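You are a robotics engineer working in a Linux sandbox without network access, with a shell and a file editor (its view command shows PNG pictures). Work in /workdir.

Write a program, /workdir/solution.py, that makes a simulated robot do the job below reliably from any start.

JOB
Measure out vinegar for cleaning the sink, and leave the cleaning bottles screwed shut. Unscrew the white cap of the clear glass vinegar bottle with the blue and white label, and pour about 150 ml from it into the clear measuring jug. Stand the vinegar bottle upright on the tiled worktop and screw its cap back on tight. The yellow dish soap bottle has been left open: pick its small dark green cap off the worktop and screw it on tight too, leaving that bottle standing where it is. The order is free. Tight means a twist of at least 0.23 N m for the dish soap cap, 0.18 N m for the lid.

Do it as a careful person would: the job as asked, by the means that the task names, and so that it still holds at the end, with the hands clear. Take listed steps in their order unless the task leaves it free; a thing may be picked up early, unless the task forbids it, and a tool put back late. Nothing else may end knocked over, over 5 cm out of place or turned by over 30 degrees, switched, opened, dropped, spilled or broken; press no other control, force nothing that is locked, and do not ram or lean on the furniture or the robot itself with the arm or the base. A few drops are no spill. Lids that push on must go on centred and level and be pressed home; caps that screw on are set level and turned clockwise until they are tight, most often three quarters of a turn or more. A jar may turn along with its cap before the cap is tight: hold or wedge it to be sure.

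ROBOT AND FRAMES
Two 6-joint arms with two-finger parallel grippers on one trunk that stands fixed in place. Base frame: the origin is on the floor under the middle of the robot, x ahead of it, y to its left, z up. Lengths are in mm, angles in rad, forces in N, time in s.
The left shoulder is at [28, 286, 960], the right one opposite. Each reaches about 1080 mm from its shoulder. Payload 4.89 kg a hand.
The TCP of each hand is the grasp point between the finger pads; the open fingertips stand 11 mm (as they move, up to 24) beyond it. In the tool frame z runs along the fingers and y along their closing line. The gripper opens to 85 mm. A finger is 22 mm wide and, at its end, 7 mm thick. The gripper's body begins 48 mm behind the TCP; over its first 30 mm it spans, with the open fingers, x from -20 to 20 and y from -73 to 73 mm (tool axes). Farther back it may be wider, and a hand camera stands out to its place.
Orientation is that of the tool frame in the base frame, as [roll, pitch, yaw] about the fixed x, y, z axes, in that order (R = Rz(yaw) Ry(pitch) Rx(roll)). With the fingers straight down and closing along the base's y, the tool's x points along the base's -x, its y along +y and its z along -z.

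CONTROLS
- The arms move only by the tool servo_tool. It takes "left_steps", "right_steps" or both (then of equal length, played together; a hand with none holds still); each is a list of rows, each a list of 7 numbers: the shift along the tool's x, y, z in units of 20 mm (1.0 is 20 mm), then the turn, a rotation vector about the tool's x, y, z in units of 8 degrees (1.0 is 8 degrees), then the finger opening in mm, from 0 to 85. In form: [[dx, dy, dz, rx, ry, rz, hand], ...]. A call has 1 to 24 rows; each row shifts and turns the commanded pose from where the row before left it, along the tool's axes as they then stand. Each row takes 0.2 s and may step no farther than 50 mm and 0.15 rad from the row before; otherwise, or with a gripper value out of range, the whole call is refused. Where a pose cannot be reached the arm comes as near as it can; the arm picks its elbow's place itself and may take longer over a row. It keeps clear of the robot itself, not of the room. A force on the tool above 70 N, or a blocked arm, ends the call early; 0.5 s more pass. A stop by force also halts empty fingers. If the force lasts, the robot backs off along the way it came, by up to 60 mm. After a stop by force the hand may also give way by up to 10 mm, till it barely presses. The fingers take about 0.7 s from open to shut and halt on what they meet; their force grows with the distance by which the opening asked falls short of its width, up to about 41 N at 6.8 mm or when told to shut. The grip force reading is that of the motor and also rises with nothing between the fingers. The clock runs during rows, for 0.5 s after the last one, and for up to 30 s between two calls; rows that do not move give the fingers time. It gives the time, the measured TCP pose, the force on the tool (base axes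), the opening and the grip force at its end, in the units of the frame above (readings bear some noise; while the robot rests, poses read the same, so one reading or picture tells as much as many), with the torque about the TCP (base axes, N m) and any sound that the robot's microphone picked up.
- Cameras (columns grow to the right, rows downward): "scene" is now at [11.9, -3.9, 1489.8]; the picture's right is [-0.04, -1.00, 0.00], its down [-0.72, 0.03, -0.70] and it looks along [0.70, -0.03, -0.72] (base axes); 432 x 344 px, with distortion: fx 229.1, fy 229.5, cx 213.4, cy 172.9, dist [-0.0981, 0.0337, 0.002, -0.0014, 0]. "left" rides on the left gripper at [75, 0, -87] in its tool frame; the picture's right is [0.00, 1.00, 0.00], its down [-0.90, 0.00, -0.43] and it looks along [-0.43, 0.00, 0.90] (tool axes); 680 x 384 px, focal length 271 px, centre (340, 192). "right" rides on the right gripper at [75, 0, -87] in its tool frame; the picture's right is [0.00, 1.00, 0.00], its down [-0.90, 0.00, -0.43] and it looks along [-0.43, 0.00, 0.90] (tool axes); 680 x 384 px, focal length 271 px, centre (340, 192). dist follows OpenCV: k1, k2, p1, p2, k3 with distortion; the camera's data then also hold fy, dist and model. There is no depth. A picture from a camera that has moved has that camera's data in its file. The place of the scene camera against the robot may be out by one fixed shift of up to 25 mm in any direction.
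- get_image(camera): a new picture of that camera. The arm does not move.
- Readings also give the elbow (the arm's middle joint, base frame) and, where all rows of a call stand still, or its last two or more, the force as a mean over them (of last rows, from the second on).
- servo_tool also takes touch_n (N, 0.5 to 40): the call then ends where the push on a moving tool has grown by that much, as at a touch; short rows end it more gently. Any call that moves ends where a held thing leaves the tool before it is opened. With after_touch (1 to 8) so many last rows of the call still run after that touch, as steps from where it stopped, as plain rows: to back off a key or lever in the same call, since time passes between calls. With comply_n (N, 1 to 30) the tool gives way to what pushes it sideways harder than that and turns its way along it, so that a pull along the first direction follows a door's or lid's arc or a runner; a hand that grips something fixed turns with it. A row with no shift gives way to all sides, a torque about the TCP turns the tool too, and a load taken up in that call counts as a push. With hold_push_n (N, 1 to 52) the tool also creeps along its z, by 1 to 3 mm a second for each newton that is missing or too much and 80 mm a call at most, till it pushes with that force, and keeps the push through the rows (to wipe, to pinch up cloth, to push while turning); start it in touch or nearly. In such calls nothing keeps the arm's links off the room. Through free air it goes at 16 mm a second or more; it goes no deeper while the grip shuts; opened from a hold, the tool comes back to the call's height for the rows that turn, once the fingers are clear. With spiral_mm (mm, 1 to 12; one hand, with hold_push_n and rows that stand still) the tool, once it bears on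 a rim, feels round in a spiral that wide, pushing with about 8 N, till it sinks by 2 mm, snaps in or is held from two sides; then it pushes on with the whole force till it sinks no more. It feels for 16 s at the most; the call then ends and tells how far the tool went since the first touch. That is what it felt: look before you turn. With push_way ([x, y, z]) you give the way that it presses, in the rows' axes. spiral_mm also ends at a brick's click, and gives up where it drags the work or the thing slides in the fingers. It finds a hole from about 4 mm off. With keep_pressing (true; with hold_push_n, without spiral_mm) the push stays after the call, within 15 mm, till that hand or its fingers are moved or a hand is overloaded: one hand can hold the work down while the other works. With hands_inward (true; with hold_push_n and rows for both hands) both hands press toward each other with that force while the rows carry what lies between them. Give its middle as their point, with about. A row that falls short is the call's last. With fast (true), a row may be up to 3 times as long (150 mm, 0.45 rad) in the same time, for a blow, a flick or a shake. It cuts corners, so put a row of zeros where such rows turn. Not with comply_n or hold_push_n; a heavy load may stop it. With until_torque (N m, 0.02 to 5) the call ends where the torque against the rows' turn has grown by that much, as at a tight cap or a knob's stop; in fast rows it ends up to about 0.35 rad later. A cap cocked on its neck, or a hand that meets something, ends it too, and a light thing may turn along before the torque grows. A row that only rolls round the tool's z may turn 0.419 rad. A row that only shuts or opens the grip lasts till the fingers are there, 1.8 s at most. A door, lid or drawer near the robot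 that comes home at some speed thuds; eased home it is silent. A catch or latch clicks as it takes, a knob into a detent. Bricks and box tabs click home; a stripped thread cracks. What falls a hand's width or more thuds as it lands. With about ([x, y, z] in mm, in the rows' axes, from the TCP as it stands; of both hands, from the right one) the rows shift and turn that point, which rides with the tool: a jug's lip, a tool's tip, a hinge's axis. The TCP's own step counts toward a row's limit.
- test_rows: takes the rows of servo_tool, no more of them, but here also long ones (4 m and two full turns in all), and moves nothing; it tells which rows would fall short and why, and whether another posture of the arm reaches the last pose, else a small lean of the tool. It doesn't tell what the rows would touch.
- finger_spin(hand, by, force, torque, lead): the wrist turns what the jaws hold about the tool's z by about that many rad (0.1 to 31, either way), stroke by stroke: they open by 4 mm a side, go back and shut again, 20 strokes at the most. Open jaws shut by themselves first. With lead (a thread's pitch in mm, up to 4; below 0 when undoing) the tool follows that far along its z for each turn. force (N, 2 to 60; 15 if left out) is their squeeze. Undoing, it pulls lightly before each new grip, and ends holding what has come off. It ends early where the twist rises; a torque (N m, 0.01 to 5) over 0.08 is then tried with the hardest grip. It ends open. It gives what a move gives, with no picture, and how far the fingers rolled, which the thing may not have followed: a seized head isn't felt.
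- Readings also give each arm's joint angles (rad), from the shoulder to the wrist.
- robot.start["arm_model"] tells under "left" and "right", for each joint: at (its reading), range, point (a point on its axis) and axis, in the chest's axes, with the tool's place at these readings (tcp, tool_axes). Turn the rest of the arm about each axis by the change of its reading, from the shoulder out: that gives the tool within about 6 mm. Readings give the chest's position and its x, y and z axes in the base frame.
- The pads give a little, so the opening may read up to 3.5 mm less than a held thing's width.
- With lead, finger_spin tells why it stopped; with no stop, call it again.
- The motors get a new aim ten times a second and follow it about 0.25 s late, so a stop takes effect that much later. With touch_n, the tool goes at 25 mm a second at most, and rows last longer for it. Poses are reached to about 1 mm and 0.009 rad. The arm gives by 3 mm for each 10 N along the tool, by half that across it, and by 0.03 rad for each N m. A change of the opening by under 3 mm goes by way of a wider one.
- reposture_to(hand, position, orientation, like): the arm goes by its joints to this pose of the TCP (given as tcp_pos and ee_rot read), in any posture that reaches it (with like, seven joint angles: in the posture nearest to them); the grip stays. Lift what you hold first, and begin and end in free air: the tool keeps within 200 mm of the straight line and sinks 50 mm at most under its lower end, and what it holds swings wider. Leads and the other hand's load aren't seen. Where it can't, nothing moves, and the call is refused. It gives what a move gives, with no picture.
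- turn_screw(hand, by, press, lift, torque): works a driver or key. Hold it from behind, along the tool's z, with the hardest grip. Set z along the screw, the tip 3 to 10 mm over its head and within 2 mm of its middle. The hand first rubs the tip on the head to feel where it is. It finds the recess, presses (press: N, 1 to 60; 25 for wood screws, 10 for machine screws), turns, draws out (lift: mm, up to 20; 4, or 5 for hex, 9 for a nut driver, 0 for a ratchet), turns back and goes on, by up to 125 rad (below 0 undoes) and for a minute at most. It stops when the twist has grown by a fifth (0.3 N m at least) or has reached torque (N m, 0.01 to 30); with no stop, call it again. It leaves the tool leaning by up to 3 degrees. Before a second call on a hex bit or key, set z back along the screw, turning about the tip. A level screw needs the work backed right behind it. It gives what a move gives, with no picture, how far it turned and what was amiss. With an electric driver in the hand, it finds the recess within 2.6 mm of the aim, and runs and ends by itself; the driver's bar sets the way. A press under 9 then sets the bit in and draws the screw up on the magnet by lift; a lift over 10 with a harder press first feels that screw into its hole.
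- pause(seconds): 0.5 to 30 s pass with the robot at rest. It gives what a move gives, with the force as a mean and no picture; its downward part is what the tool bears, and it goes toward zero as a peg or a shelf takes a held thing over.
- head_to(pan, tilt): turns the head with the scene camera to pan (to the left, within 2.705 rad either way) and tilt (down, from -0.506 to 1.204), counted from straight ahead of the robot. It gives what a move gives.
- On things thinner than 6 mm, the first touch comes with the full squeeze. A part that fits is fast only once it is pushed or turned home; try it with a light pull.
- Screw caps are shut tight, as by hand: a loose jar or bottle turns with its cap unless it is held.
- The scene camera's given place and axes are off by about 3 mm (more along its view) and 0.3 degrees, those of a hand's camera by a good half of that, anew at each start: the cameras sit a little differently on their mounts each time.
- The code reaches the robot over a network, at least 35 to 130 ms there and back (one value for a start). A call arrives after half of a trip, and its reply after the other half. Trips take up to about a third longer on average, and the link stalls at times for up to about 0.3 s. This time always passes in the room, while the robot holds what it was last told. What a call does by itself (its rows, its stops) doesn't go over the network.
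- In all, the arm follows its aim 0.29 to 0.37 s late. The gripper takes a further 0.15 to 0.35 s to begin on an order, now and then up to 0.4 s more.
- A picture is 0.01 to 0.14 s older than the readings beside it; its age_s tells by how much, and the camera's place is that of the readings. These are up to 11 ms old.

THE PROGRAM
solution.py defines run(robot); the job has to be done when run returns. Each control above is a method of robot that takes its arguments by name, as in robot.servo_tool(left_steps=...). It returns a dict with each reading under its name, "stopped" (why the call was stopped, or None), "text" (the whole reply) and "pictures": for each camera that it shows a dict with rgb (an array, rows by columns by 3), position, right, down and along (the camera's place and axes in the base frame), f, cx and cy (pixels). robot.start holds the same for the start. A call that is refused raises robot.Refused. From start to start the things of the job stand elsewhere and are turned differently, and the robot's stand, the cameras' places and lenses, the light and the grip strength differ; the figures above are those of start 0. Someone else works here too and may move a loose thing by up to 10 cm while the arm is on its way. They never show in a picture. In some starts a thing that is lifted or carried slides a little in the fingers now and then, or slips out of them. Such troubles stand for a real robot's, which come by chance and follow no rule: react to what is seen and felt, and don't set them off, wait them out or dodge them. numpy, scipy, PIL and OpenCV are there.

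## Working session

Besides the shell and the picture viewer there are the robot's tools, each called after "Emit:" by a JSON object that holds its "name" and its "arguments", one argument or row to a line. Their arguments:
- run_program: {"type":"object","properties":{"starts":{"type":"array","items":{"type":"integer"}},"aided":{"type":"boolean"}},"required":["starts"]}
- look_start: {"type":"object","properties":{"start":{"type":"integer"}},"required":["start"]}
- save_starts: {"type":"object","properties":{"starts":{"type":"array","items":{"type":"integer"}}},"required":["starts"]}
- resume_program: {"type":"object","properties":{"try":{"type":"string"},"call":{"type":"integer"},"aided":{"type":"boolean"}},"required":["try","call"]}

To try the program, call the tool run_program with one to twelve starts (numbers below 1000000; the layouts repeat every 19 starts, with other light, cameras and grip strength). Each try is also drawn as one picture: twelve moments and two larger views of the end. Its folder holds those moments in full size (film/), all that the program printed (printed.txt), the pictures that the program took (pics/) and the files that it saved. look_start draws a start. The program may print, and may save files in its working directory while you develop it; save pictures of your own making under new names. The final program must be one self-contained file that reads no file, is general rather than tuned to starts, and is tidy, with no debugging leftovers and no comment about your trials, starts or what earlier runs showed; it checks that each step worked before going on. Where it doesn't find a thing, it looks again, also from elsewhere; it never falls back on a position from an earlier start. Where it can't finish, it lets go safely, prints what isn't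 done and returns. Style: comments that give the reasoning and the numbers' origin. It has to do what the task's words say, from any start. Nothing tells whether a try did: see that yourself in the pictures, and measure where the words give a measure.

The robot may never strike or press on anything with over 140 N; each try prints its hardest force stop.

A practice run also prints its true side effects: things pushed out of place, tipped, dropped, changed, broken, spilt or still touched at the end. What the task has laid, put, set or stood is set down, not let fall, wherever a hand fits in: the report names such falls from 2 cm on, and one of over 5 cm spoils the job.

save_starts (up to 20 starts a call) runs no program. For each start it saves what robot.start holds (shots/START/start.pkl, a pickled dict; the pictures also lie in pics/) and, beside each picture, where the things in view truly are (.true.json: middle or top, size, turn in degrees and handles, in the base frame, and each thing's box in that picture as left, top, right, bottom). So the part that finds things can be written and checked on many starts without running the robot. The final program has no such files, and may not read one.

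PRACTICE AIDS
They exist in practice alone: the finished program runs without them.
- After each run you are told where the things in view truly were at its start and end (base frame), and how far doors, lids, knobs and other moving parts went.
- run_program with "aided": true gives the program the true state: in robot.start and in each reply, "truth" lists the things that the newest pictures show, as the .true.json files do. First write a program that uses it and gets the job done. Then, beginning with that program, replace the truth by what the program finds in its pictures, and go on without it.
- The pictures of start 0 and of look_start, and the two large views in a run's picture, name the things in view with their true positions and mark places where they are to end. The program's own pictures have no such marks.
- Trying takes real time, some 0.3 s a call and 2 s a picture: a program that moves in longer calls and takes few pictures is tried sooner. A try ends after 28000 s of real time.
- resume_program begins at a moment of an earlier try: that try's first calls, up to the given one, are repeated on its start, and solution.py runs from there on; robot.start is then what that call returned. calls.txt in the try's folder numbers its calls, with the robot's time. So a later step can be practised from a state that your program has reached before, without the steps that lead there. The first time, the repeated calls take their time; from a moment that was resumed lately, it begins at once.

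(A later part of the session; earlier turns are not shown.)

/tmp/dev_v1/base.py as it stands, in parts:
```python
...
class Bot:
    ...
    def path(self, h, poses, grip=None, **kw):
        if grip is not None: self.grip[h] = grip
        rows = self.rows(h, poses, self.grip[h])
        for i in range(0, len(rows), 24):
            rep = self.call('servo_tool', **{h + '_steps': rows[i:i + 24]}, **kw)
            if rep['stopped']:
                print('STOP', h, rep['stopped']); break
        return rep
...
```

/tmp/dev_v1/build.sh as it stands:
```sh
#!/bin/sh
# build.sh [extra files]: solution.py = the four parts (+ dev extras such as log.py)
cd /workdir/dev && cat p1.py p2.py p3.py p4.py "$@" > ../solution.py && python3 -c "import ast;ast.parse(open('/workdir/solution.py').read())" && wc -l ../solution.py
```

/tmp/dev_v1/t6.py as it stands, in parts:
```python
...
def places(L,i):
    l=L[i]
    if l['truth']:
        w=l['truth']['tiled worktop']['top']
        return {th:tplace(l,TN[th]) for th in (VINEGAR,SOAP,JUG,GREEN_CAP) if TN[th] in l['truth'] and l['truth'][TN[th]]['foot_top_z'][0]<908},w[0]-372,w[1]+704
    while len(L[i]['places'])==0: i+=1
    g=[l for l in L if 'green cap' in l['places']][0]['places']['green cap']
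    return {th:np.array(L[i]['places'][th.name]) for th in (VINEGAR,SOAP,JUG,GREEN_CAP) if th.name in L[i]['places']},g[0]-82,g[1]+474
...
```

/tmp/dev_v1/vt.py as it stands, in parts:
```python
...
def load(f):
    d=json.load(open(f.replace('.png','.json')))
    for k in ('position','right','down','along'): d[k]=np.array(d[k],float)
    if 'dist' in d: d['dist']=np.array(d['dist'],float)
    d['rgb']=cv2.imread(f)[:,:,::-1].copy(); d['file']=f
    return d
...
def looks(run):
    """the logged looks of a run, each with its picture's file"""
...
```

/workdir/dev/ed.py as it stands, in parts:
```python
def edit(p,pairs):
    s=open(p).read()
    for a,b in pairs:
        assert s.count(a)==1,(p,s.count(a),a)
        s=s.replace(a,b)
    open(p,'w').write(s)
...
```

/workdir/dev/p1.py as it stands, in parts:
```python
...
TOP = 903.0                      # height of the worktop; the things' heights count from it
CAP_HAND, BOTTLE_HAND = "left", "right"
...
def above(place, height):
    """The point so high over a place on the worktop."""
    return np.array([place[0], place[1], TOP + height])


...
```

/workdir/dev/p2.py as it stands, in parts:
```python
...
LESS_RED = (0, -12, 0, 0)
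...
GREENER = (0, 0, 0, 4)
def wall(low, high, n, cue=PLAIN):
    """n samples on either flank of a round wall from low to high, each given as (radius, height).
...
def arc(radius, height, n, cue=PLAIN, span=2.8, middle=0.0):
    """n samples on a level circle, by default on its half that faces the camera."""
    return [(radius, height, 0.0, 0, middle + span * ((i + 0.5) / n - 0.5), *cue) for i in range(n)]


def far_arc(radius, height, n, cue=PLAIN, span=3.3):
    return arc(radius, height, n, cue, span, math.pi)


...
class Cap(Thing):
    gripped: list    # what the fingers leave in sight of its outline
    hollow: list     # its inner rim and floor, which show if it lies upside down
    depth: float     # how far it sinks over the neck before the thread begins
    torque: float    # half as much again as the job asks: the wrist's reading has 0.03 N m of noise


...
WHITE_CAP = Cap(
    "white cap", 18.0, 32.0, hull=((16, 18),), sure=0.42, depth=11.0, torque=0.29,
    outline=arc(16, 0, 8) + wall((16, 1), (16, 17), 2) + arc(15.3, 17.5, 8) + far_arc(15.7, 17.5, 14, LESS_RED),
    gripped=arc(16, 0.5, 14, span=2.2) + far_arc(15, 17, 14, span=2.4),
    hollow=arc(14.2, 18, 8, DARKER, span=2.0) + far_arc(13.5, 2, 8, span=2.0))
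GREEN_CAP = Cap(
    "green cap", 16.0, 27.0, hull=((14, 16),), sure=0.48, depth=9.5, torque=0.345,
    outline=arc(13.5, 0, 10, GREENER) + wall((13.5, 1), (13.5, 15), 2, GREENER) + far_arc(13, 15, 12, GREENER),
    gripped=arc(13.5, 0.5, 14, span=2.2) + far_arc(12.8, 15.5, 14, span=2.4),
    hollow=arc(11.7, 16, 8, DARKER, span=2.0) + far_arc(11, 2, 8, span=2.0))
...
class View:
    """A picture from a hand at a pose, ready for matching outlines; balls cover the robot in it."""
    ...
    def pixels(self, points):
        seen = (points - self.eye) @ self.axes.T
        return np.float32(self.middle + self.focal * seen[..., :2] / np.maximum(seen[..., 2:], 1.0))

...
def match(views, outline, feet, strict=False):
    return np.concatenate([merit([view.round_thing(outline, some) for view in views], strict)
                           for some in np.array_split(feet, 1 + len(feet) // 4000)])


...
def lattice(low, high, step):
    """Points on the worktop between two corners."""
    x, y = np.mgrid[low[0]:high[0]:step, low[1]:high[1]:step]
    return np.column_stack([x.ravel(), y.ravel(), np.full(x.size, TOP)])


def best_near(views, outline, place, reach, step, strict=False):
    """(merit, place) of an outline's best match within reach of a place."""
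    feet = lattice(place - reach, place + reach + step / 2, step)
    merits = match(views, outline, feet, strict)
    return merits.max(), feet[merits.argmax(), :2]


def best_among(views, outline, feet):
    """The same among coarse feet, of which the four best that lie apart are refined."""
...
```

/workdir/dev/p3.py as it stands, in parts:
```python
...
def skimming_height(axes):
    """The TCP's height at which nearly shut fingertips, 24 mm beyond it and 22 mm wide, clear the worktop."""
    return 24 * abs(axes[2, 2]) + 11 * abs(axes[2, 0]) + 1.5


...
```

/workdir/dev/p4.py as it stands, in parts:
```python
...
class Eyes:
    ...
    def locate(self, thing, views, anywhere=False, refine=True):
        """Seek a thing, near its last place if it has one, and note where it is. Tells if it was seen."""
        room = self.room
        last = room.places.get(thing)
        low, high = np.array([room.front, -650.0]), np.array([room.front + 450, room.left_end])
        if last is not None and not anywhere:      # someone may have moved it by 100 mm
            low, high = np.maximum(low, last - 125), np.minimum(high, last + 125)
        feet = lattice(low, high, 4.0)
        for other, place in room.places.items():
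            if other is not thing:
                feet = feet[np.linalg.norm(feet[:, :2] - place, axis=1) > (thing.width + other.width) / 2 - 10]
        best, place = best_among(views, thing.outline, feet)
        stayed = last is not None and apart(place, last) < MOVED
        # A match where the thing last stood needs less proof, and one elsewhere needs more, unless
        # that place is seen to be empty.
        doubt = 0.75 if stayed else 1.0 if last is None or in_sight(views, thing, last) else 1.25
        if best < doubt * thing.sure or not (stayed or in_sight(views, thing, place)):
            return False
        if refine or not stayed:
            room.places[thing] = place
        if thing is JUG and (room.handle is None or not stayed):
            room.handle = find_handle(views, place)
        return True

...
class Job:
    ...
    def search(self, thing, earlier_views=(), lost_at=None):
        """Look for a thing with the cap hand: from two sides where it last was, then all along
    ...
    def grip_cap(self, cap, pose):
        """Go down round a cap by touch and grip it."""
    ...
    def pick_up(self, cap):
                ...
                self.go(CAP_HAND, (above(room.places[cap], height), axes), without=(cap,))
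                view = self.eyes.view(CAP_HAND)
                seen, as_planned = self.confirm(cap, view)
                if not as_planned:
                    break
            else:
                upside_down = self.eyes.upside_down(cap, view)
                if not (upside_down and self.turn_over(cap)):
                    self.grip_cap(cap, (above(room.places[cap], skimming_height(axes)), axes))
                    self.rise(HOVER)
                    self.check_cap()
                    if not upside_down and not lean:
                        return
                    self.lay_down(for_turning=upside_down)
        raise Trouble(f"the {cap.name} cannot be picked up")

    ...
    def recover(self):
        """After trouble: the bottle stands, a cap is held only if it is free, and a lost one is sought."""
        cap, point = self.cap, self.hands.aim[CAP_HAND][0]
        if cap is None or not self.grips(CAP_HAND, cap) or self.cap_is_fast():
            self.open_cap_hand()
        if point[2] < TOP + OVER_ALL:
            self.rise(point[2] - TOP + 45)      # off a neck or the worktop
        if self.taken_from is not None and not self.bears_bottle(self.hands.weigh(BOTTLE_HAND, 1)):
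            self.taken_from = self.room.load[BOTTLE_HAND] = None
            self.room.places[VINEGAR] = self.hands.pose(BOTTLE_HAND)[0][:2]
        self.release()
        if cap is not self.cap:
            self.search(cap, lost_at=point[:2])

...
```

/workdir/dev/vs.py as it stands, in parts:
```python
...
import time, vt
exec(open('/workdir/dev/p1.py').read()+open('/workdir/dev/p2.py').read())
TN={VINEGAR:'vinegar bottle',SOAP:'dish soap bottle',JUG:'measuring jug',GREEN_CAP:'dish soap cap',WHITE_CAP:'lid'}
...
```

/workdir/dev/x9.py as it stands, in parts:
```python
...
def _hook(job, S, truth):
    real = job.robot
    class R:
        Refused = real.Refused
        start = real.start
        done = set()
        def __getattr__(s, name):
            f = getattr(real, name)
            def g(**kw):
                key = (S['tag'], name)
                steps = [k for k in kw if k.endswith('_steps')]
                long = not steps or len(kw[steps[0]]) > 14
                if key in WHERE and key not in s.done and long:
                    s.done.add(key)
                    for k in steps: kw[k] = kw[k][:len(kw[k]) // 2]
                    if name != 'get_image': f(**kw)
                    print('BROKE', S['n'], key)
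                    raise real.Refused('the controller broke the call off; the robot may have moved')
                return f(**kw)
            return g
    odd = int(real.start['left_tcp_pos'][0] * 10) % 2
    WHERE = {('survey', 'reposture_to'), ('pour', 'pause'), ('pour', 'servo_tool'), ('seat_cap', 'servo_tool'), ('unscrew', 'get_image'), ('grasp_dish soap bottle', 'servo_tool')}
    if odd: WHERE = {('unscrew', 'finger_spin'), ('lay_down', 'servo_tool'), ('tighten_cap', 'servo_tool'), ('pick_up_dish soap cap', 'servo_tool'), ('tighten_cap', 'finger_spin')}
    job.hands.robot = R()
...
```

```bash
cd /workdir && cat > dev/pickeval2.py <<'E'
import sys, json, glob, os, re, numpy as np
exec(''.join(open(f'/workdir/dev/p{i}.py').read() for i in (1,2,3,4)))
from PIL import Image
D={WHITE_CAP:[],GREEN_CAP:[]}
for d in sorted(glob.glob('runs/*/looks.jsonl')):
    d=os.path.dirname(d)
    L=[json.loads(l) for l in open(d+'/looks.jsonl')]
    pics=sorted(f for f in glob.glob(d+'/pics/*.png') if not os.path.basename(f).startswith('000'))
    txt=open(d+'/printed.txt').read(); last={}
    for i,l in enumerate(L):
        if not l['tag'].startswith('pick_up') or not l['truth'] or l['cam']!='left': continue
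        p,R=map(np.array,l['pose']['left'])
        if p[2]>1000: continue
        name=l['tag'][8:]; cap=WHITE_CAP if name=='lid' else GREEN_CAP
        if l['truth'][name]['tilt']>20: continue
        t=np.array(l['truth'][name]['centre'],float)
        j=json.load(open(pics[i][:-4]+'.json')); j['rgb']=np.array(Image.open(pics[i]).convert('RGB'))
        v=View(j,(p,R),np.zeros(3),np.zeros((0,4)))
        m,q=best_near([v],cap.outline,t[:2],6,.25)
        mm=re.search(r'loc %d .*?err \[(.*?)\]'%l['n'],txt)
        if not mm: continue
        e=np.array([*map(float,mm.group(1).split())])
        v.eye[:2]+=e-(q-t[:2]); last[cap]=(v,t,R)
    for c,x in last.items(): D[c].append(x)
rs=np.arange(10,20,.1)
for cap,parts in ((WHITE_CAP,dict(bottom=lambda r:arc(r,0,12,span=1.8),top=lambda r:arc(r,17.5,12,span=1.8),far=lambda r:far_arc(r,17.5,14,span=1.8),side=lambda r:wall((r,1),(r,17),4))),
                  (GREEN_CAP,dict(bottom=lambda r:arc(r,0,12,span=1.8),far=lambda r:far_arc(r,15,14,span=1.8),side=lambda r:wall((r,1),(r,15),4)))):
    for k,f in parts.items():
        M=np.array([[match([v],f(r),above(t,0)[None])[0] for r in rs] for v,t,R in D[cap]])
        print(cap.name,k,rs[M.argmax(1)].round(1),M.max(1).round(2),'median',np.median(rs[M.argmax(1)]).round(1))
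E
OMP_NUM_THREADS=1 python dev/pickeval2.py
```

```text
white cap bottom [17.4 16.2 15.9 16.9 15.4 10.  15.8 10.  10.  10. ] [0.73 0.49 0.45 0.66 0.47 0.51 0.64 0.53 0.48 0.49] median 15.6
white cap top [17.6 15.2 15.8 17.8 15.2 16.9 15.6 17.  16.4 17.1] [0.46 0.69 0.49 0.33 0.65 0.64 0.54 0.5  0.63 0.54] median 16.6
white cap far [12.7 15.7 14.1 12.4 14.2 14.  14.6 13.2 13.2 13.1] [0.74 0.67 0.68 0.76 0.7  0.7  0.72 0.72 0.66 0.63] median 13.6
white cap side [15.5 16.3 15.5 15.6 13.7 16.4 15.8 15.8 15.9 16. ] [0.66 0.76 0.57 0.71 0.39 0.75 0.75 0.7  0.71 0.67] median 15.8
green cap bottom [14.  14.8 14.4 13.1 14.3 12.6 13.  13.3 13.9 14.  12.6 13.7 13.7 14.9] [0.68 0.69 0.68 0.72 0.64 0.7  0.68 0.68 0.67 0.72 0.71 0.71 0.7  0.67] median 13.8
green cap far [11.9 11.7 11.7 13.2 11.6 14.9 13.3 11.8 12.8 12.7 13.7 12.4 11.9 11.8] [0.75 0.7  0.7  0.77 0.72 0.77 0.76 0.75 0.72 0.77 0.77 0.76 0.77 0.77] median 12.1
green cap side [12.5 12.  15.3 13.7 12.8 13.5 13.1 12.5 12.  13.4 13.2 13.2 13.4 13.3] [0.53 0.47 0.63 0.68 0.25 0.61 0.54 0.55 0.4  0.61 0.59 0.7  0.75 0.61] median 13.2
```

```bash
cd /workdir && cat > dev/pickeval3.py <<'E'
import sys, json, glob, os, re, numpy as np
exec(''.join(open(f'/workdir/dev/p{i}.py').read() for i in (1,2,3,4)))
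from PIL import Image
NEW={WHITE_CAP:arc(16, 0, 8) + wall((16, 1), (16, 17), 2) + arc(15.3, 17.5, 8) + far_arc(14.0, 17.5, 14, LESS_RED),
     GREEN_CAP:arc(13.5, 0, 10, GREENER) + wall((13.5, 1), (13.5, 15), 2, GREENER) + far_arc(12.3, 15, 12, GREENER)}
out=[]
for d in sorted(glob.glob('runs/*/looks.jsonl')):
    d=os.path.dirname(d)
    L=[json.loads(l) for l in open(d+'/looks.jsonl')]
    pics=sorted(f for f in glob.glob(d+'/pics/*.png') if not os.path.basename(f).startswith('000'))
    txt=open(d+'/printed.txt').read()
    for i,l in enumerate(L):
        if not l['tag'].startswith('pick_up') or l['cam']!='left': continue
        p,R=map(np.array,l['pose']['left'])
        name=l['tag'][8:]; cap=WHITE_CAP if name=='lid' else GREEN_CAP
        mm=re.search(r'loc %d %s 1 True \S+ \[(.*?)\]'%(l['n'],cap.name),txt)
        if not mm: continue
        used=np.array([*map(float,mm.group(1).split())])
        j=json.load(open(pics[i][:-4]+'.json')); j['rgb']=np.array(Image.open(pics[i]).convert('RGB'))
        v=View(j,(p,R),np.zeros(3),np.zeros((0,4)))
        m,q=best_near([v],cap.outline,used,7,.5); m2,q2=best_near([v],NEW[cap],used,7,.5)
        T=l['truth'].get(name); e=[np.nan]*2
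        if T: e=[R[:2,0]@(used+x-q-T['centre'][:2]) for x in (q,q2)]
        h=[best_near([v],cap.hollow,x,r,.5,True)[0] for x,r in ((q,1),(q2,1),(q2,2))]
        out.append((cap is WHITE_CAP,p[2]<1000,T['tilt'] if T else -1,m,m2,*e,R[:2,0]@(q2-q),*h))
out=np.array(out,float); np.set_printoptions(precision=2,suppress=True,linewidth=150)
print('cols m m2 e e2 shift h_old h_new1 h_new2')
for w in (1,0):
  for close in (1,0):
    for inv in (0,1):
        o=out[(out[:,0]==w)&(out[:,1]==close)&((out[:,2]>150)==inv)][:,3:]
        if len(o): print('white' if w else 'green','close' if close else 'far','inv' if inv else 'up',len(o)); [print('    ',f.__name__,f(o,axis=0)) for f in (np.nanmin,np.nanmean,np.nanmax)]
E
OMP_NUM_THREADS=1 python dev/pickeval3.py
```

```text
cols m m2 e e2 shift h_old h_new1 h_new2
white close up 40
     nanmin [ 0.47  0.5   0.   -0.97 -1.58  0.    0.    0.01]
     nanmean [ 0.57  0.59  1.76  0.68 -1.11  0.03  0.08  0.11]
     nanmax [ 0.69  0.68  2.83  2.06 -0.63  0.12  0.22  0.25]
white close inv 2
     nanmin [ 0.6   0.6  -1.46 -2.32 -0.86  0.31  0.25  0.31]
     nanmean [ 0.63  0.62  0.06 -0.53 -0.59  0.43  0.38  0.43]
     nanmax [ 0.66  0.64  1.58  1.25 -0.33  0.55  0.52  0.55]
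white far up 44
     nanmin [ 0.61  0.64 -1.42 -2.01 -1.55  0.    0.    0.  ]
     nanmean [ 0.69  0.7   0.68 -0.17 -0.92  0.    0.    0.  ]
     nanmax [0.74 0.74 2.46 2.36 0.06 0.   0.   0.02]
white far inv 2
     nanmin [ 0.66  0.66 -0.37 -0.97 -0.6   0.2   0.17  0.21]
     nanmean [ 0.68  0.67  0.13 -0.34 -0.47  0.38  0.36  0.39]
     nanmax [ 0.7   0.69  0.63  0.3  -0.33  0.57  0.55  0.57]
green close up 55
     nanmin [ 0.66  0.61 -1.48 -2.46 -1.03  0.01  0.01  0.01]
     nanmean [ 0.69  0.68  0.4   0.   -0.41  0.08  0.08  0.08]
     nanmax [0.73 0.73 1.5  1.13 0.   0.19 0.19 0.22]
green close inv 3
     nanmin [ 0.71  0.71 -0.9  -0.9  -0.5   0.26  0.26  0.26]
     nanmean [ 0.72  0.72  0.09 -0.07 -0.17  0.34  0.34  0.34]
     nanmax [0.72 0.73 0.63 0.54 0.   0.48 0.48 0.48]
green far up 66
     nanmin [ 0.63  0.63 -2.3  -2.12 -0.67  0.    0.    0.  ]
     nanmean [ 0.67  0.68  0.28 -0.14 -0.43  0.02  0.02  0.07]
     nanmax [0.72 0.72 1.55 1.55 0.19 0.41 0.41 0.44]
green far inv 4
     nanmin [ 0.68  0.68  0.08 -0.34 -0.56  0.15  0.19  0.31]
     nanmean [ 0.68  0.69  0.58  0.2  -0.38  0.23  0.28  0.4 ]
     nanmax [0.69 0.7  1.33 0.77 0.04 0.41 0.36 0.48]
```

```bash
cd /workdir && export OMP_NUM_THREADS=1 && cat > /tmp/e.py <<'E'
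import sys; sys.path.insert(0,'dev')
from ed import edit
def where(s):
    f=[p for p in ('dev/p1.py','dev/p2.py','dev/p3.py','dev/p4.py') if s in open(p).read()]
    assert len(f)==1,(f,s); return f[0]
for a,b in [
('''    depth: float     # how far it sinks''','''    rounding: float  # by how much its rounded top edge draws the outline's match toward the camera
    depth: float     # how far it sinks'''),
('sure=0.42, depth=11.0','sure=0.42, rounding=1.7, depth=11.0'),
('sure=0.48, depth=9.5','sure=0.48, rounding=0.5, depth=9.5'),
('''                    self.grip_cap(cap, (above(room.places[cap], skimming_height(axes)), axes))
''','''                    middle = room.places[cap] - (0.0 if upside_down else cap.rounding) * axes[:2, 0]
                    self.grip_cap(cap, (above(middle, skimming_height(axes)), axes))
'''),
]: edit(where(a),[(a,b)])
edit('dev/x9.py',[("odd = int(real.start['left_tcp_pos'][0] * 10) % 2","odd = 1")])
E
python /tmp/e.py; python dev/fake.py drop 0 3 | cut -c1-100; dev/build.sh log.py x9.py
```

```text
0 ok  holds 4 carry 1413 cpu 3 (9, 'run/attempt/<lambda>/shut/tighten_cap') (31, 'trial/run/attempt/
1 ok  holds 3 carry 1876 cpu 4 (9, 'attempt/<lambda>/shut/seat_cap/line') (9, '<lambda>/shut/pick_up
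2 ok  holds 4 carry 1416 cpu 5 (9, 'run/attempt/<lambda>/shut/tighten_cap') (14, '<lambda>/shut/pick
1578 ../solution.py
```

Emit:
{"name": "run_program", "arguments": {
  "starts": [150,152,155],
  "aided": true
}}

```text
start 150: the program ran to its end; ended at 1017 s after 326 calls; force stops 0; side effects: none; picture: runs/027_start150/film.png
truly, at the start (base frame, mm): vinegar bottle middle [596.0, 52.0, 1019.0], turned -77.0 degrees; measuring jug middle [535.0, -188.0, 975.0], turned 142.0 degrees; tiled worktop top [770.0, -30.0, 903.0], turned -90.0 degrees; dish soap bottle middle [622.0, 214.0, 996.0], turned 171.0 degrees; lid middle [596.0, 52.0, 1130.0], turned -77.0 degrees; dish soap cap middle [480.0, 200.0, 911.0], turned -90.0 degrees
truly, at the end (base frame, mm): vinegar bottle middle [600.0, 45.0, 1019.0], turned -66.0 degrees; measuring jug middle [535.0, -188.0, 975.0], turned 142.0 degrees; tiled worktop top [770.0, -30.0, 903.0], turned -90.0 degrees; dish soap bottle middle [621.0, 213.0, 996.0], turned 170.0 degrees; dish soap cap middle [621.0, 213.0, 1084.0], turned 162.0 degrees; kettle lid middle [796.0, 544.0, 1118.0], turned to -0.0 degrees (shut 0.0, open 82.0); kettle switch middle [722.0, 462.0, 941.0], turned to 0.0 degrees (shut 0.0, open 14.0); kettle middle [805.0, 517.0, 1017.0], turned -70.0 degrees; lid middle [600.0, 45.0, 1130.0], turned -125.0 degrees; kettle base middle [794.0, 547.0, 914.0], turned -70.0 degrees
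truly, parts that move: kettle lid turns from 0 (shut) to 82 (open) degrees: -0 at the start, -0 to -0 on the way, -0 at the end; kettle switch turns from 0 (shut) to 14 (open) degrees: 0 at the start, 0 to 0 on the way, 0 at the end; food waste caddy lid turns from 0 (shut) to 108 (open) degrees: -0 at the start, -0 to -0 on the way, -0 at the end; top drawer slides from 0 (shut) to 640 (open) mm: 0 at the start, 0 to 0 on the way, 0 at the end

start 152: the program ran to its end; ended at 777 s after 271 calls; force stops 0; side effects: none; picture: runs/027_start152/film.png
truly, at the start (base frame, mm): vinegar bottle middle [594.0, -32.0, 1019.0], turned -110.0 degrees; measuring jug middle [591.0, -341.0, 975.0], turned -105.0 degrees; tiled worktop top [820.0, -30.0, 903.0], turned -90.0 degrees; dish soap bottle middle [751.0, 108.0, 996.0], turned 129.0 degrees; lid middle [594.0, -32.0, 1130.0], turned -110.0 degrees; dish soap cap middle [530.0, 200.0, 911.0], turned -90.0 degrees
truly, at the end (base frame, mm): vinegar bottle middle [650.0, 295.0, 1019.0], turned -70.0 degrees; measuring jug middle [591.0, -341.0, 975.0], turned -105.0 degrees; tiled worktop top [820.0, -30.0, 903.0], turned -90.0 degrees; dish soap bottle middle [750.0, 110.0, 996.0], turned 131.0 degrees; lid middle [650.0, 295.0, 1131.0], turned -140.0 degrees; kettle lid middle [846.0, 544.0, 1118.0], turned to -0.0 degrees (shut 0.0, open 82.0); kettle switch middle [772.0, 462.0, 941.0], turned to 0.0 degrees (shut 0.0, open 14.0); kettle middle [855.0, 517.0, 1017.0], turned -70.0 degrees; dish soap cap middle [750.0, 110.0, 1084.0], turned 156.0 degrees; kettle base middle [844.0, 547.0, 914.0], turned -70.0 degrees
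truly, parts that move: kettle switch turns from 0 (shut) to 14 (open) degrees: 0 at the start, 0 to 0 on the way, 0 at the end; kettle lid turns from 0 (shut) to 82 (open) degrees: -0 at the start, -0 to -0 on the way, -0 at the end; food waste caddy lid turns from 0 (shut) to 108 (open) degrees: -0 at the start, -0 to -0 on the way, -0 at the end; top drawer slides from 0 (shut) to 640 (open) mm: 0 at the start, 0 to 0 on the way, 0 at the end; food waste caddy handle turns from -94 (shut) to 94 (open) degrees: -94 at the start, -94 to -94 on the way, -94 at the end

start 155: the program ran to its end; ended at 989 s after 343 calls; force stops 0; side effects: none; picture: runs/027_start155/film.png
truly, at the start (base frame, mm): vinegar bottle middle [508.0, -66.0, 1019.0], turned -142.0 degrees; measuring jug middle [490.0, -277.0, 975.0], turned 74.0 degrees; tiled worktop top [770.0, -80.0, 903.0], turned -90.0 degrees; dish soap bottle middle [612.0, 56.0, 996.0], turned -141.0 degrees; lid middle [508.0, -66.0, 1130.0], turned -142.0 degrees; dish soap cap middle [480.0, 150.0, 911.0], turned -90.0 degrees
truly, at the end (base frame, mm): vinegar bottle middle [590.0, 257.0, 1019.0], turned -143.0 degrees; measuring jug middle [490.0, -277.0, 975.0], turned 74.0 degrees; tiled worktop top [770.0, -80.0, 903.0], turned -90.0 degrees; dish soap bottle middle [614.0, 55.0, 996.0], turned -142.0 degrees; lid middle [590.0, 257.0, 1131.0], turned -154.0 degrees; kettle lid middle [796.0, 494.0, 1118.0], turned to -0.0 degrees (shut 0.0, open 82.0); kettle switch middle [722.0, 412.0, 941.0], turned to 0.0 degrees (shut 0.0, open 14.0); kettle middle [805.0, 467.0, 1017.0], turned -70.0 degrees; dish soap cap middle [614.0, 55.0, 1084.0], turned 149.0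 degrees; kettle base middle [794.0, 497.0, 914.0], turned -70.0 degrees
truly, parts that move: kettle switch turns from 0 (shut) to 14 (open) degrees: 0 at the start, 0 to 0 on the way, 0 at the end; kettle lid turns from 0 (shut) to 82 (open) degrees: -0 at the start, -0 to -0 on the way, -0 at the end; left low cupboard door turns from 0 (shut) to 108 (open) degrees: 0 at the start, 0 to 0 on the way, 0 at the end; food waste caddy lid turns from 0 (shut) to 108 (open) degrees: -0 at the start, -0 to -0 on the way, -0 at the end; top drawer slides from 0 (shut) to 640 (open) mm: 0 at the start, 0 to 0 on the way, 0 at the end
```

```bash
cd /workdir && for d in runs/027_*; do echo "## $d"; grep -E "BROKE|Trouble|Poured|reach|sunk|CRASH|weigh 30|MOVED|search|finger_spin" $d/printed.txt | cut -c1-170; done
```

```text
## runs/027_start150
BROKE 29 ('unscrew', 'finger_spin')
Trouble: the controller broke the call off; the robot may have moved
BROKE 50 ('lay_down', 'servo_tool')
Trouble: the controller broke the call off; the robot may have moved
== 75 185.8 search_measuring jug
   weigh 30 0.0 0 6.47
== 82 235.1 search_measuring jug
   weigh 30 90.4 151 6.47
   reach 23.5 0.4 [-1.3 -0.5 25.8]
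   sunk 9.3 [ 1.9 -1.6]
BROKE 140 ('tighten_cap', 'servo_tool')
Trouble: the controller broke the call off; the robot may have moved
== 152 573.5 search_lid
   >> 189 670.6 finger_spin ['fingers rolled: -5.411', 'strokes: 2', 'stopped: it has come off its thread and is still held']
   reach 20.5 0.52 [ 0.3  0.1 18.5]
   sunk 13.3 [-0.1  0.4]
BROKE 202 ('tighten_cap', 'finger_spin')
Trouble: the controller broke the call off; the robot may have moved
== 212 734.1 search_lid
   >> 248 836.1 finger_spin ['fingers rolled: -5.428', 'strokes: 3', 'stopped: it has come off its thread and is still held']
   reach 23.5 0.5 [ 1.5  0.2 20.4]
   sunk 14.1 [0.1 1. ]
   >> 263 884.6 finger_spin ['fingers rolled: 0.209', 'strokes: 2', 'stopped: the twist at the wrist rose to the torque asked for']
   reach 24.0 0.56 [-0.1  0.2 25.4]
   sunk 8.7 [ 0.1 -0.7]
   >> 307 988.9 finger_spin ['fingers rolled: 0.14', 'strokes: 2', 'stopped: the twist at the wrist rose to the torque asked for']
Poured 151 ml by weight. All done.
## runs/027_start152
BROKE 29 ('unscrew', 'finger_spin')
Trouble: the controller broke the call off; the robot may have moved
BROKE 50 ('lay_down', 'servo_tool')
Trouble: the controller broke the call off; the robot may have moved
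== 75 179.8 search_measuring jug
   weigh 30 0.0 0 6.45
== 82 229.9 search_measuring jug
   weigh 30 90.0 151 6.45
   reach 26.0 0.32 [ 2.4 -0.5 25. ]
   sunk 12.8 [-2.5  2.4]
BROKE 130 ('tighten_cap', 'servo_tool')
Trouble: the controller broke the call off; the robot may have moved
== 142 473.0 search_lid
   >> 180 574.3 finger_spin ['fingers rolled: -5.411', 'strokes: 2', 'stopped: it has come off its thread and is still held']
   reach 16.5 0.37 [-0.  -0.1 17.9]
   sunk 9.9 [-0.5  0.4]
BROKE 191 ('tighten_cap', 'finger_spin')
Trouble: the controller broke the call off; the robot may have moved
== 201 636.4 search_lid
Trouble: there is no room to pick up the white cap
BROKE 210 ('pick_up_dish soap cap', 'servo_tool')
Trouble: the controller broke the call off; the robot may have moved
   reach 24.5 0.57 [-0.1  0.1 25.3]
   sunk 8.6 [-0.2  0.6]
   >> 251 749.3 finger_spin ['fingers rolled: 0.157', 'strokes: 2', 'stopped: the twist at the wrist rose to the torque asked for']
Poured 151 ml by weight. Not done: the vinegar bottle is not screwed shut
## runs/027_start155
BROKE 31 ('unscrew', 'finger_spin')
Trouble: the controller broke the call off; the robot may have moved
BROKE 52 ('lay_down', 'servo_tool')
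Trouble: the controller broke the call off; the robot may have moved
== 77 180.8 search_measuring jug
   weigh 30 0.0 0 6.42
== 84 230.3 search_measuring jug
   weigh 30 90.4 154 6.42
   reach 25.5 0.5 [-0.5  0.5 24.5]
   sunk 11.9 [-0.1 -0.3]
BROKE 152 ('tighten_cap', 'servo_tool')
Trouble: the controller broke the call off; the robot may have moved
== 164 534.9 search_lid
   >> 204 636.7 finger_spin ['fingers rolled: -5.411', 'strokes: 2', 'stopped: it has come off its thread and is still held']
   reach 15.0 0.23 [ 0.6 -0.4 10.8]
   sunk 15.3 [-0.  -0.2]
BROKE 220 ('tighten_cap', 'finger_spin')
Trouble: the controller broke the call off; the robot may have moved
== 230 706.0 search_lid
   >> 267 808.9 finger_spin ['fingers rolled: -5.428', 'strokes: 3', 'stopped: it has come off its thread and is still held']
   reach 23.0 0.57 [ 0.3  0.7 20.6]
   sunk 13.4 [0.2 1. ]
   >> 280 855.5 finger_spin ['fingers rolled: 0.14', 'strokes: 2', 'stopped: the twist at the wrist rose to the torque asked for']
   reach 23.5 0.63 [ 0.2  0.6 23.1]
   sunk 9.9 [ 0.6 -0.1]
   >> 324 961.8 finger_spin ['fingers rolled: 0.14', 'strokes: 2', 'stopped: the twist at the wrist rose to the torque asked for']
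Poured 154 ml by weight. All done.
```

```bash
cd /workdir && grep -A14 "== 201 636.4" runs/027_start152/printed.txt | cut -c1-150; grep -h "white cap" runs/027_*/printed.txt | grep False | awk '{print $7}' | sort -n | tr '\n' ' '; cat > /tmp/c.py <<'E'
import sys, json, glob, os, re, numpy as np
exec(''.join(open(f'/workdir/dev/p{i}.py').read() for i in (1,2,3,4)))
from PIL import Image, ImageDraw
d='runs/027_start152'
L=[json.loads(l) for l in open(d+'/looks.jsonl')]
pics=sorted(f for f in glob.glob(d+'/pics/*.png') if not os.path.basename(f).startswith('000'))
mm=[m for m in re.finditer(r'loc (\d+) white cap \d True \S+ \[(.*?)\]',open(d+'/printed.txt').read()) if 201<int(m.group(1))<211][0]
i=[k for k,l in enumerate(L) if l['n']==int(mm.group(1))][0]
j=json.load(open(pics[i][:-4]+'.json')); im=Image.open(pics[i]).convert('RGB'); j['rgb']=np.array(im)
v=View(j,tuple(map(np.array,L[i]['pose']['left'])),np.zeros(3),np.zeros((0,4)))
u=v.pixels(above([*map(float,mm.group(2).split())],9))*1.6
im=im.resize((1088,614)); ImageDraw.Draw(im).ellipse([*(u-30),*(u+30)],outline='red',width=2); im.save('/tmp/m.png')
E
python /tmp/c.py
```

```text
== 201 636.4 search_lid
   loc 203 white cap 1 False 0.35 [833.  144.5] err [ 183.  -150.5] 
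   loc 203 white cap 1 False 0.35 [833.  144.5] err [ 183.  -150.5] 
   loc 205 white cap 2 False 0.31 [839. 335.] err [189.  40.] 
   loc 205 white cap 1 False 0.33 [706.5  84. ] err [  56.5 -211. ] 
   SHIFTED 207 vinegar bottle 1 True 0.39 [664.  276.1] err [ 14.  -18.9] 
   loc 207 white cap 3 False 0.31 [ 734.  -496.5] err [  84.  -791.5] 
   loc 207 white cap 1 True 0.43 [ 740.5 -511. ] err [  90.5 -806. ] 
== 207 649.9 lay_down
== 207 649.9 pick_up_lid
Trouble: there is no room to pick up the white cap
== 207 649.9 recover
== 210 655.7 lay_down
== 210 655.7 pick_up_dish soap cap
BROKE 210 ('pick_up_dish soap cap', 'servo_tool')
0.27 0.27 0.28 0.28 0.28 0.28 0.28 0.28 0.28 0.29 0.29 0.29 0.29 0.29 0.29 0.29 0.3 0.3 0.3 0.3 0.3 0.3 0.3 0.3 0.3 0.3 0.31 0.31 0.31 0.31 0.31 0.31 0.31 0.31 0.31 0.31 0.31 0.31 0.31 0.32 0.32 0.32 0.32 0.33 0.33 0.33 0.33 0.33 0.33 0.33 0.33 0.33 0.33 0.33 0.34 0.34 0.34 0.34 0.35 0.35 0.35 0.36 0.37 0.37 0.42 
```

View /tmp/m.png

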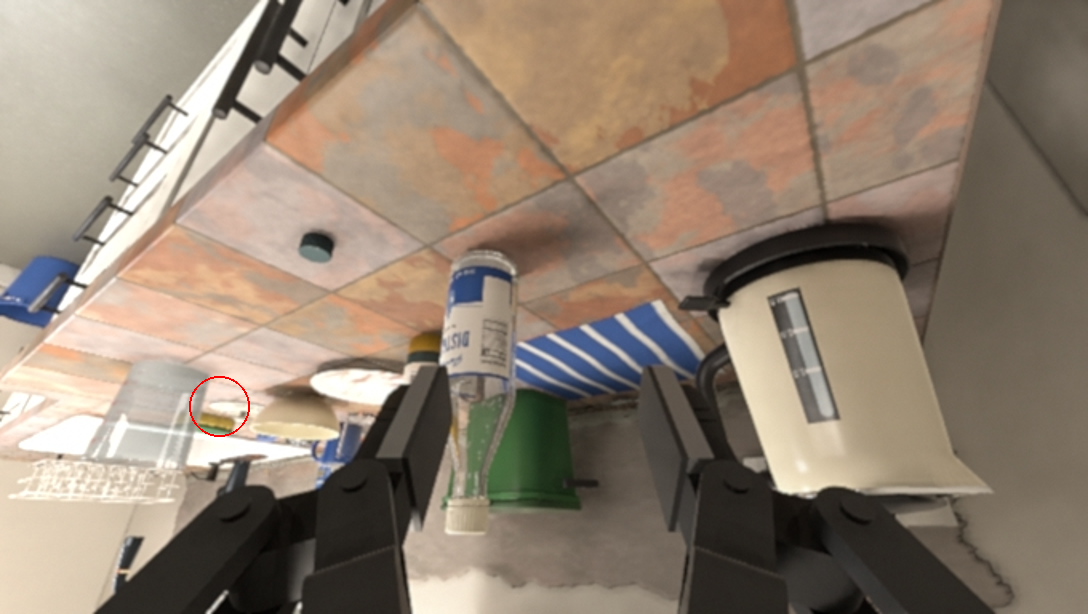

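```bash
cd /workdir && export OMP_NUM_THREADS=1 && cat > /tmp/e.py <<'E'
import sys; sys.path.insert(0,'dev')
from ed import edit
edit('dev/p4.py',[
('''        if last is not None and not anywhere:      # someone may have moved it by 100 mm
            low, high = np.maximum(low, last - 125), np.minimum(high, last + 125)
        feet = lattice(low, high, 4.0)
''','''        if last is not None and not anywhere:      # someone may have moved it by 100 mm
            feet = lattice(np.maximum(low, last - 125), np.minimum(high, last + 125), 4.0)
        else:                # seen at under 20 degrees, the clutter's edges run together and match anything
            feet = lattice(low, high, 4.0)
            feet = feet[np.any([np.linalg.norm(feet - v.eye, axis=1) < 3 * (v.eye[2] - TOP) for v in views], axis=0)]
'''),
('''        best, place = best_among(views, thing.outline, feet)
''','''        if len(feet) == 0:
            return False
        best, place = best_among(views, thing.outline, feet)
'''),
('''        cap, point = self.cap, self.hands.aim[CAP_HAND][0]
''','''        cap, point = self.cap, self.hands.aim[CAP_HAND][0]
        on_neck = (self.bottle in self.room.places
                   and np.linalg.norm(point - above(self.room.places[self.bottle], self.bottle.height)) < 30)
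'''),
('        if cap is not self.cap:\n            self.search','        if cap is not self.cap and not on_neck:\n            self.search'),
])
E
python /tmp/e.py; python dev/fake.py drop 0 3 | cut -c1-100
cat > /tmp/c.py <<'E'
import sys, json, glob, os, re, numpy as np
# how flat were the successful survey/search sightings?
out=[]
for d in sorted(glob.glob('runs/*/looks.jsonl')):
    d=os.path.dirname(d)
    L=[json.loads(l) for l in open(d+'/looks.jsonl')]
    pics=sorted(f for f in glob.glob(d+'/pics/*.png') if not os.path.basename(f).startswith('000'))
    eyes=[np.array(json.load(open(p[:-4]+'.json'))['position']) for p in pics]; ns=[l['n'] for l in L]
    for m in re.finditer(r'loc (\d+) (\D+) (\d) True (\S+) \[(.*?)\]',open(d+'/printed.txt').read()):
        i=ns.index(int(m.group(1)))
        if not L[i]['tag'].startswith(('survey','search')): continue
        p=np.array([*map(float,m.group(5).split()),903]); k=int(m.group(3))
        out.append((round(min(np.linalg.norm(p-e)/(e[2]-903) for e in eyes[max(0,i-k+1):i+1]),2),d[5:],m.group(2),L[i]['tag'],m.group(4)))
print(len(out)); [print(o) for o in sorted(out)[-6:]]
E
python /tmp/c.py; dev/build.sh log.py x9.py
```

```text
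0 ok  holds 4 carry 1413 cpu 3 (9, 'run/attempt/<lambda>/shut/tighten_cap') (31, 'trial/run/attempt/
1 ok  holds 3 carry 1876 cpu 4 (9, 'attempt/<lambda>/shut/seat_cap/line') (9, '<lambda>/shut/pick_up
2 ok  holds 4 carry 1416 cpu 5 (9, 'run/attempt/<lambda>/shut/tighten_cap') (14, '<lambda>/shut/pick
299
(np.float64(1.84), '026_start150', 'measuring jug', 'search_measuring jug', '0.42')
(np.float64(1.84), '027_start152', 'measuring jug', 'search_measuring jug', '0.38')
(np.float64(1.85), '021_start138', 'measuring jug', 'search_measuring jug', '0.41')
(np.float64(2.02), '021_start138', 'measuring jug', 'search_measuring jug', '0.42')
(np.float64(2.08), '021_start131', 'measuring jug', 'search_measuring jug', '0.36')
(np.float64(4.8), '027_start152', 'white cap', 'search_lid', '0.43')
1584 ../solution.py
```

Emit:
{"name": "run_program", "arguments": {
  "starts": [152,157],
  "aided": true
}}

```text
start 152: the program ran to its end; ended at 891 s after 298 calls; force stops 0; side effects: none; picture: runs/028_start152/film.png
truly, at the start (base frame, mm): vinegar bottle middle [594.0, -32.0, 1019.0], turned -110.0 degrees; measuring jug middle [591.0, -341.0, 975.0], turned -105.0 degrees; tiled worktop top [820.0, -30.0, 903.0], turned -90.0 degrees; dish soap bottle middle [751.0, 108.0, 996.0], turned 129.0 degrees; lid middle [594.0, -32.0, 1130.0], turned -110.0 degrees; dish soap cap middle [530.0, 200.0, 911.0], turned -90.0 degrees
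truly, at the end (base frame, mm): vinegar bottle middle [648.0, 299.0, 1019.0], turned -71.0 degrees; measuring jug middle [591.0, -341.0, 975.0], turned -105.0 degrees; tiled worktop top [820.0, -30.0, 903.0], turned -90.0 degrees; dish soap bottle middle [749.0, 112.0, 996.0], turned 131.0 degrees; lid middle [648.0, 299.0, 1131.0], turned -101.0 degrees; kettle lid middle [846.0, 544.0, 1118.0], turned to -0.0 degrees (shut 0.0, open 82.0); kettle switch middle [772.0, 462.0, 941.0], turned to 0.0 degrees (shut 0.0, open 14.0); kettle middle [855.0, 517.0, 1017.0], turned -70.0 degrees; dish soap cap middle [749.0, 112.0, 1084.0], turned 153.0 degrees; kettle base middle [844.0, 547.0, 914.0], turned -70.0 degrees
truly, parts that move: kettle switch turns from 0 (shut) to 14 (open) degrees: 0 at the start, 0 to 0 on the way, 0 at the end; kettle lid turns from 0 (shut) to 82 (open) degrees: -0 at the start, -0 to -0 on the way, -0 at the end; food waste caddy lid turns from 0 (shut) to 108 (open) degrees: -0 at the start, -0 to -0 on the way, -0 at the end; food waste caddy handle turns from -94 (shut) to 94 (open) degrees: -94 at the start, -94 to -94 on the way, -94 at the end

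start 157: the program ran to its end; ended at 878 s after 309 calls; force stops 0; side effects: none; picture: runs/028_start157/film.png
truly, at the start (base frame, mm): vinegar bottle middle [563.0, 29.0, 1019.0], turned 133.0 degrees; measuring jug middle [500.0, -349.0, 975.0], turned -103.0 degrees; tiled worktop top [770.0, -80.0, 903.0], turned -90.0 degrees; dish soap bottle middle [672.0, 68.0, 996.0], turned 97.0 degrees; lid middle [563.0, 29.0, 1130.0], turned 133.0 degrees; dish soap cap middle [480.0, 150.0, 911.0], turned -90.0 degrees
truly, at the end (base frame, mm): vinegar bottle middle [594.0, 258.0, 1019.0], turned 123.0 degrees; measuring jug middle [500.0, -349.0, 975.0], turned -103.0 degrees; tiled worktop top [770.0, -80.0, 903.0], turned -90.0 degrees; dish soap bottle middle [672.0, 67.0, 996.0], turned 97.0 degrees; lid middle [594.0, 258.0, 1131.0], turned 115.0 degrees; kettle lid middle [796.0, 494.0, 1118.0], turned to -0.0 degrees (shut 0.0, open 82.0); kettle switch middle [722.0, 412.0, 941.0], turned to 0.0 degrees (shut 0.0, open 14.0); kettle middle [805.0, 467.0, 1017.0], turned -70.0 degrees; dish soap cap middle [672.0, 67.0, 1084.0], turned 154.0 degrees; kettle base middle [794.0, 497.0, 914.0], turned -70.0 degrees
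truly, parts that move: kettle lid turns from 0 (shut) to 82 (open) degrees: -0 at the start, -0 to -0 on the way, -0 at the end; kettle switch turns from 0 (shut) to 14 (open) degrees: 0 at the start, 0 to 0 on the way, 0 at the end; left low cupboard door turns from 0 (shut) to 108 (open) degrees: 0 at the start, 0 to 0 on the way, 0 at the end; food waste caddy lid turns from 0 (shut) to 108 (open) degrees: -0 at the start, -0 to -0 on the way, -0 at the end
```

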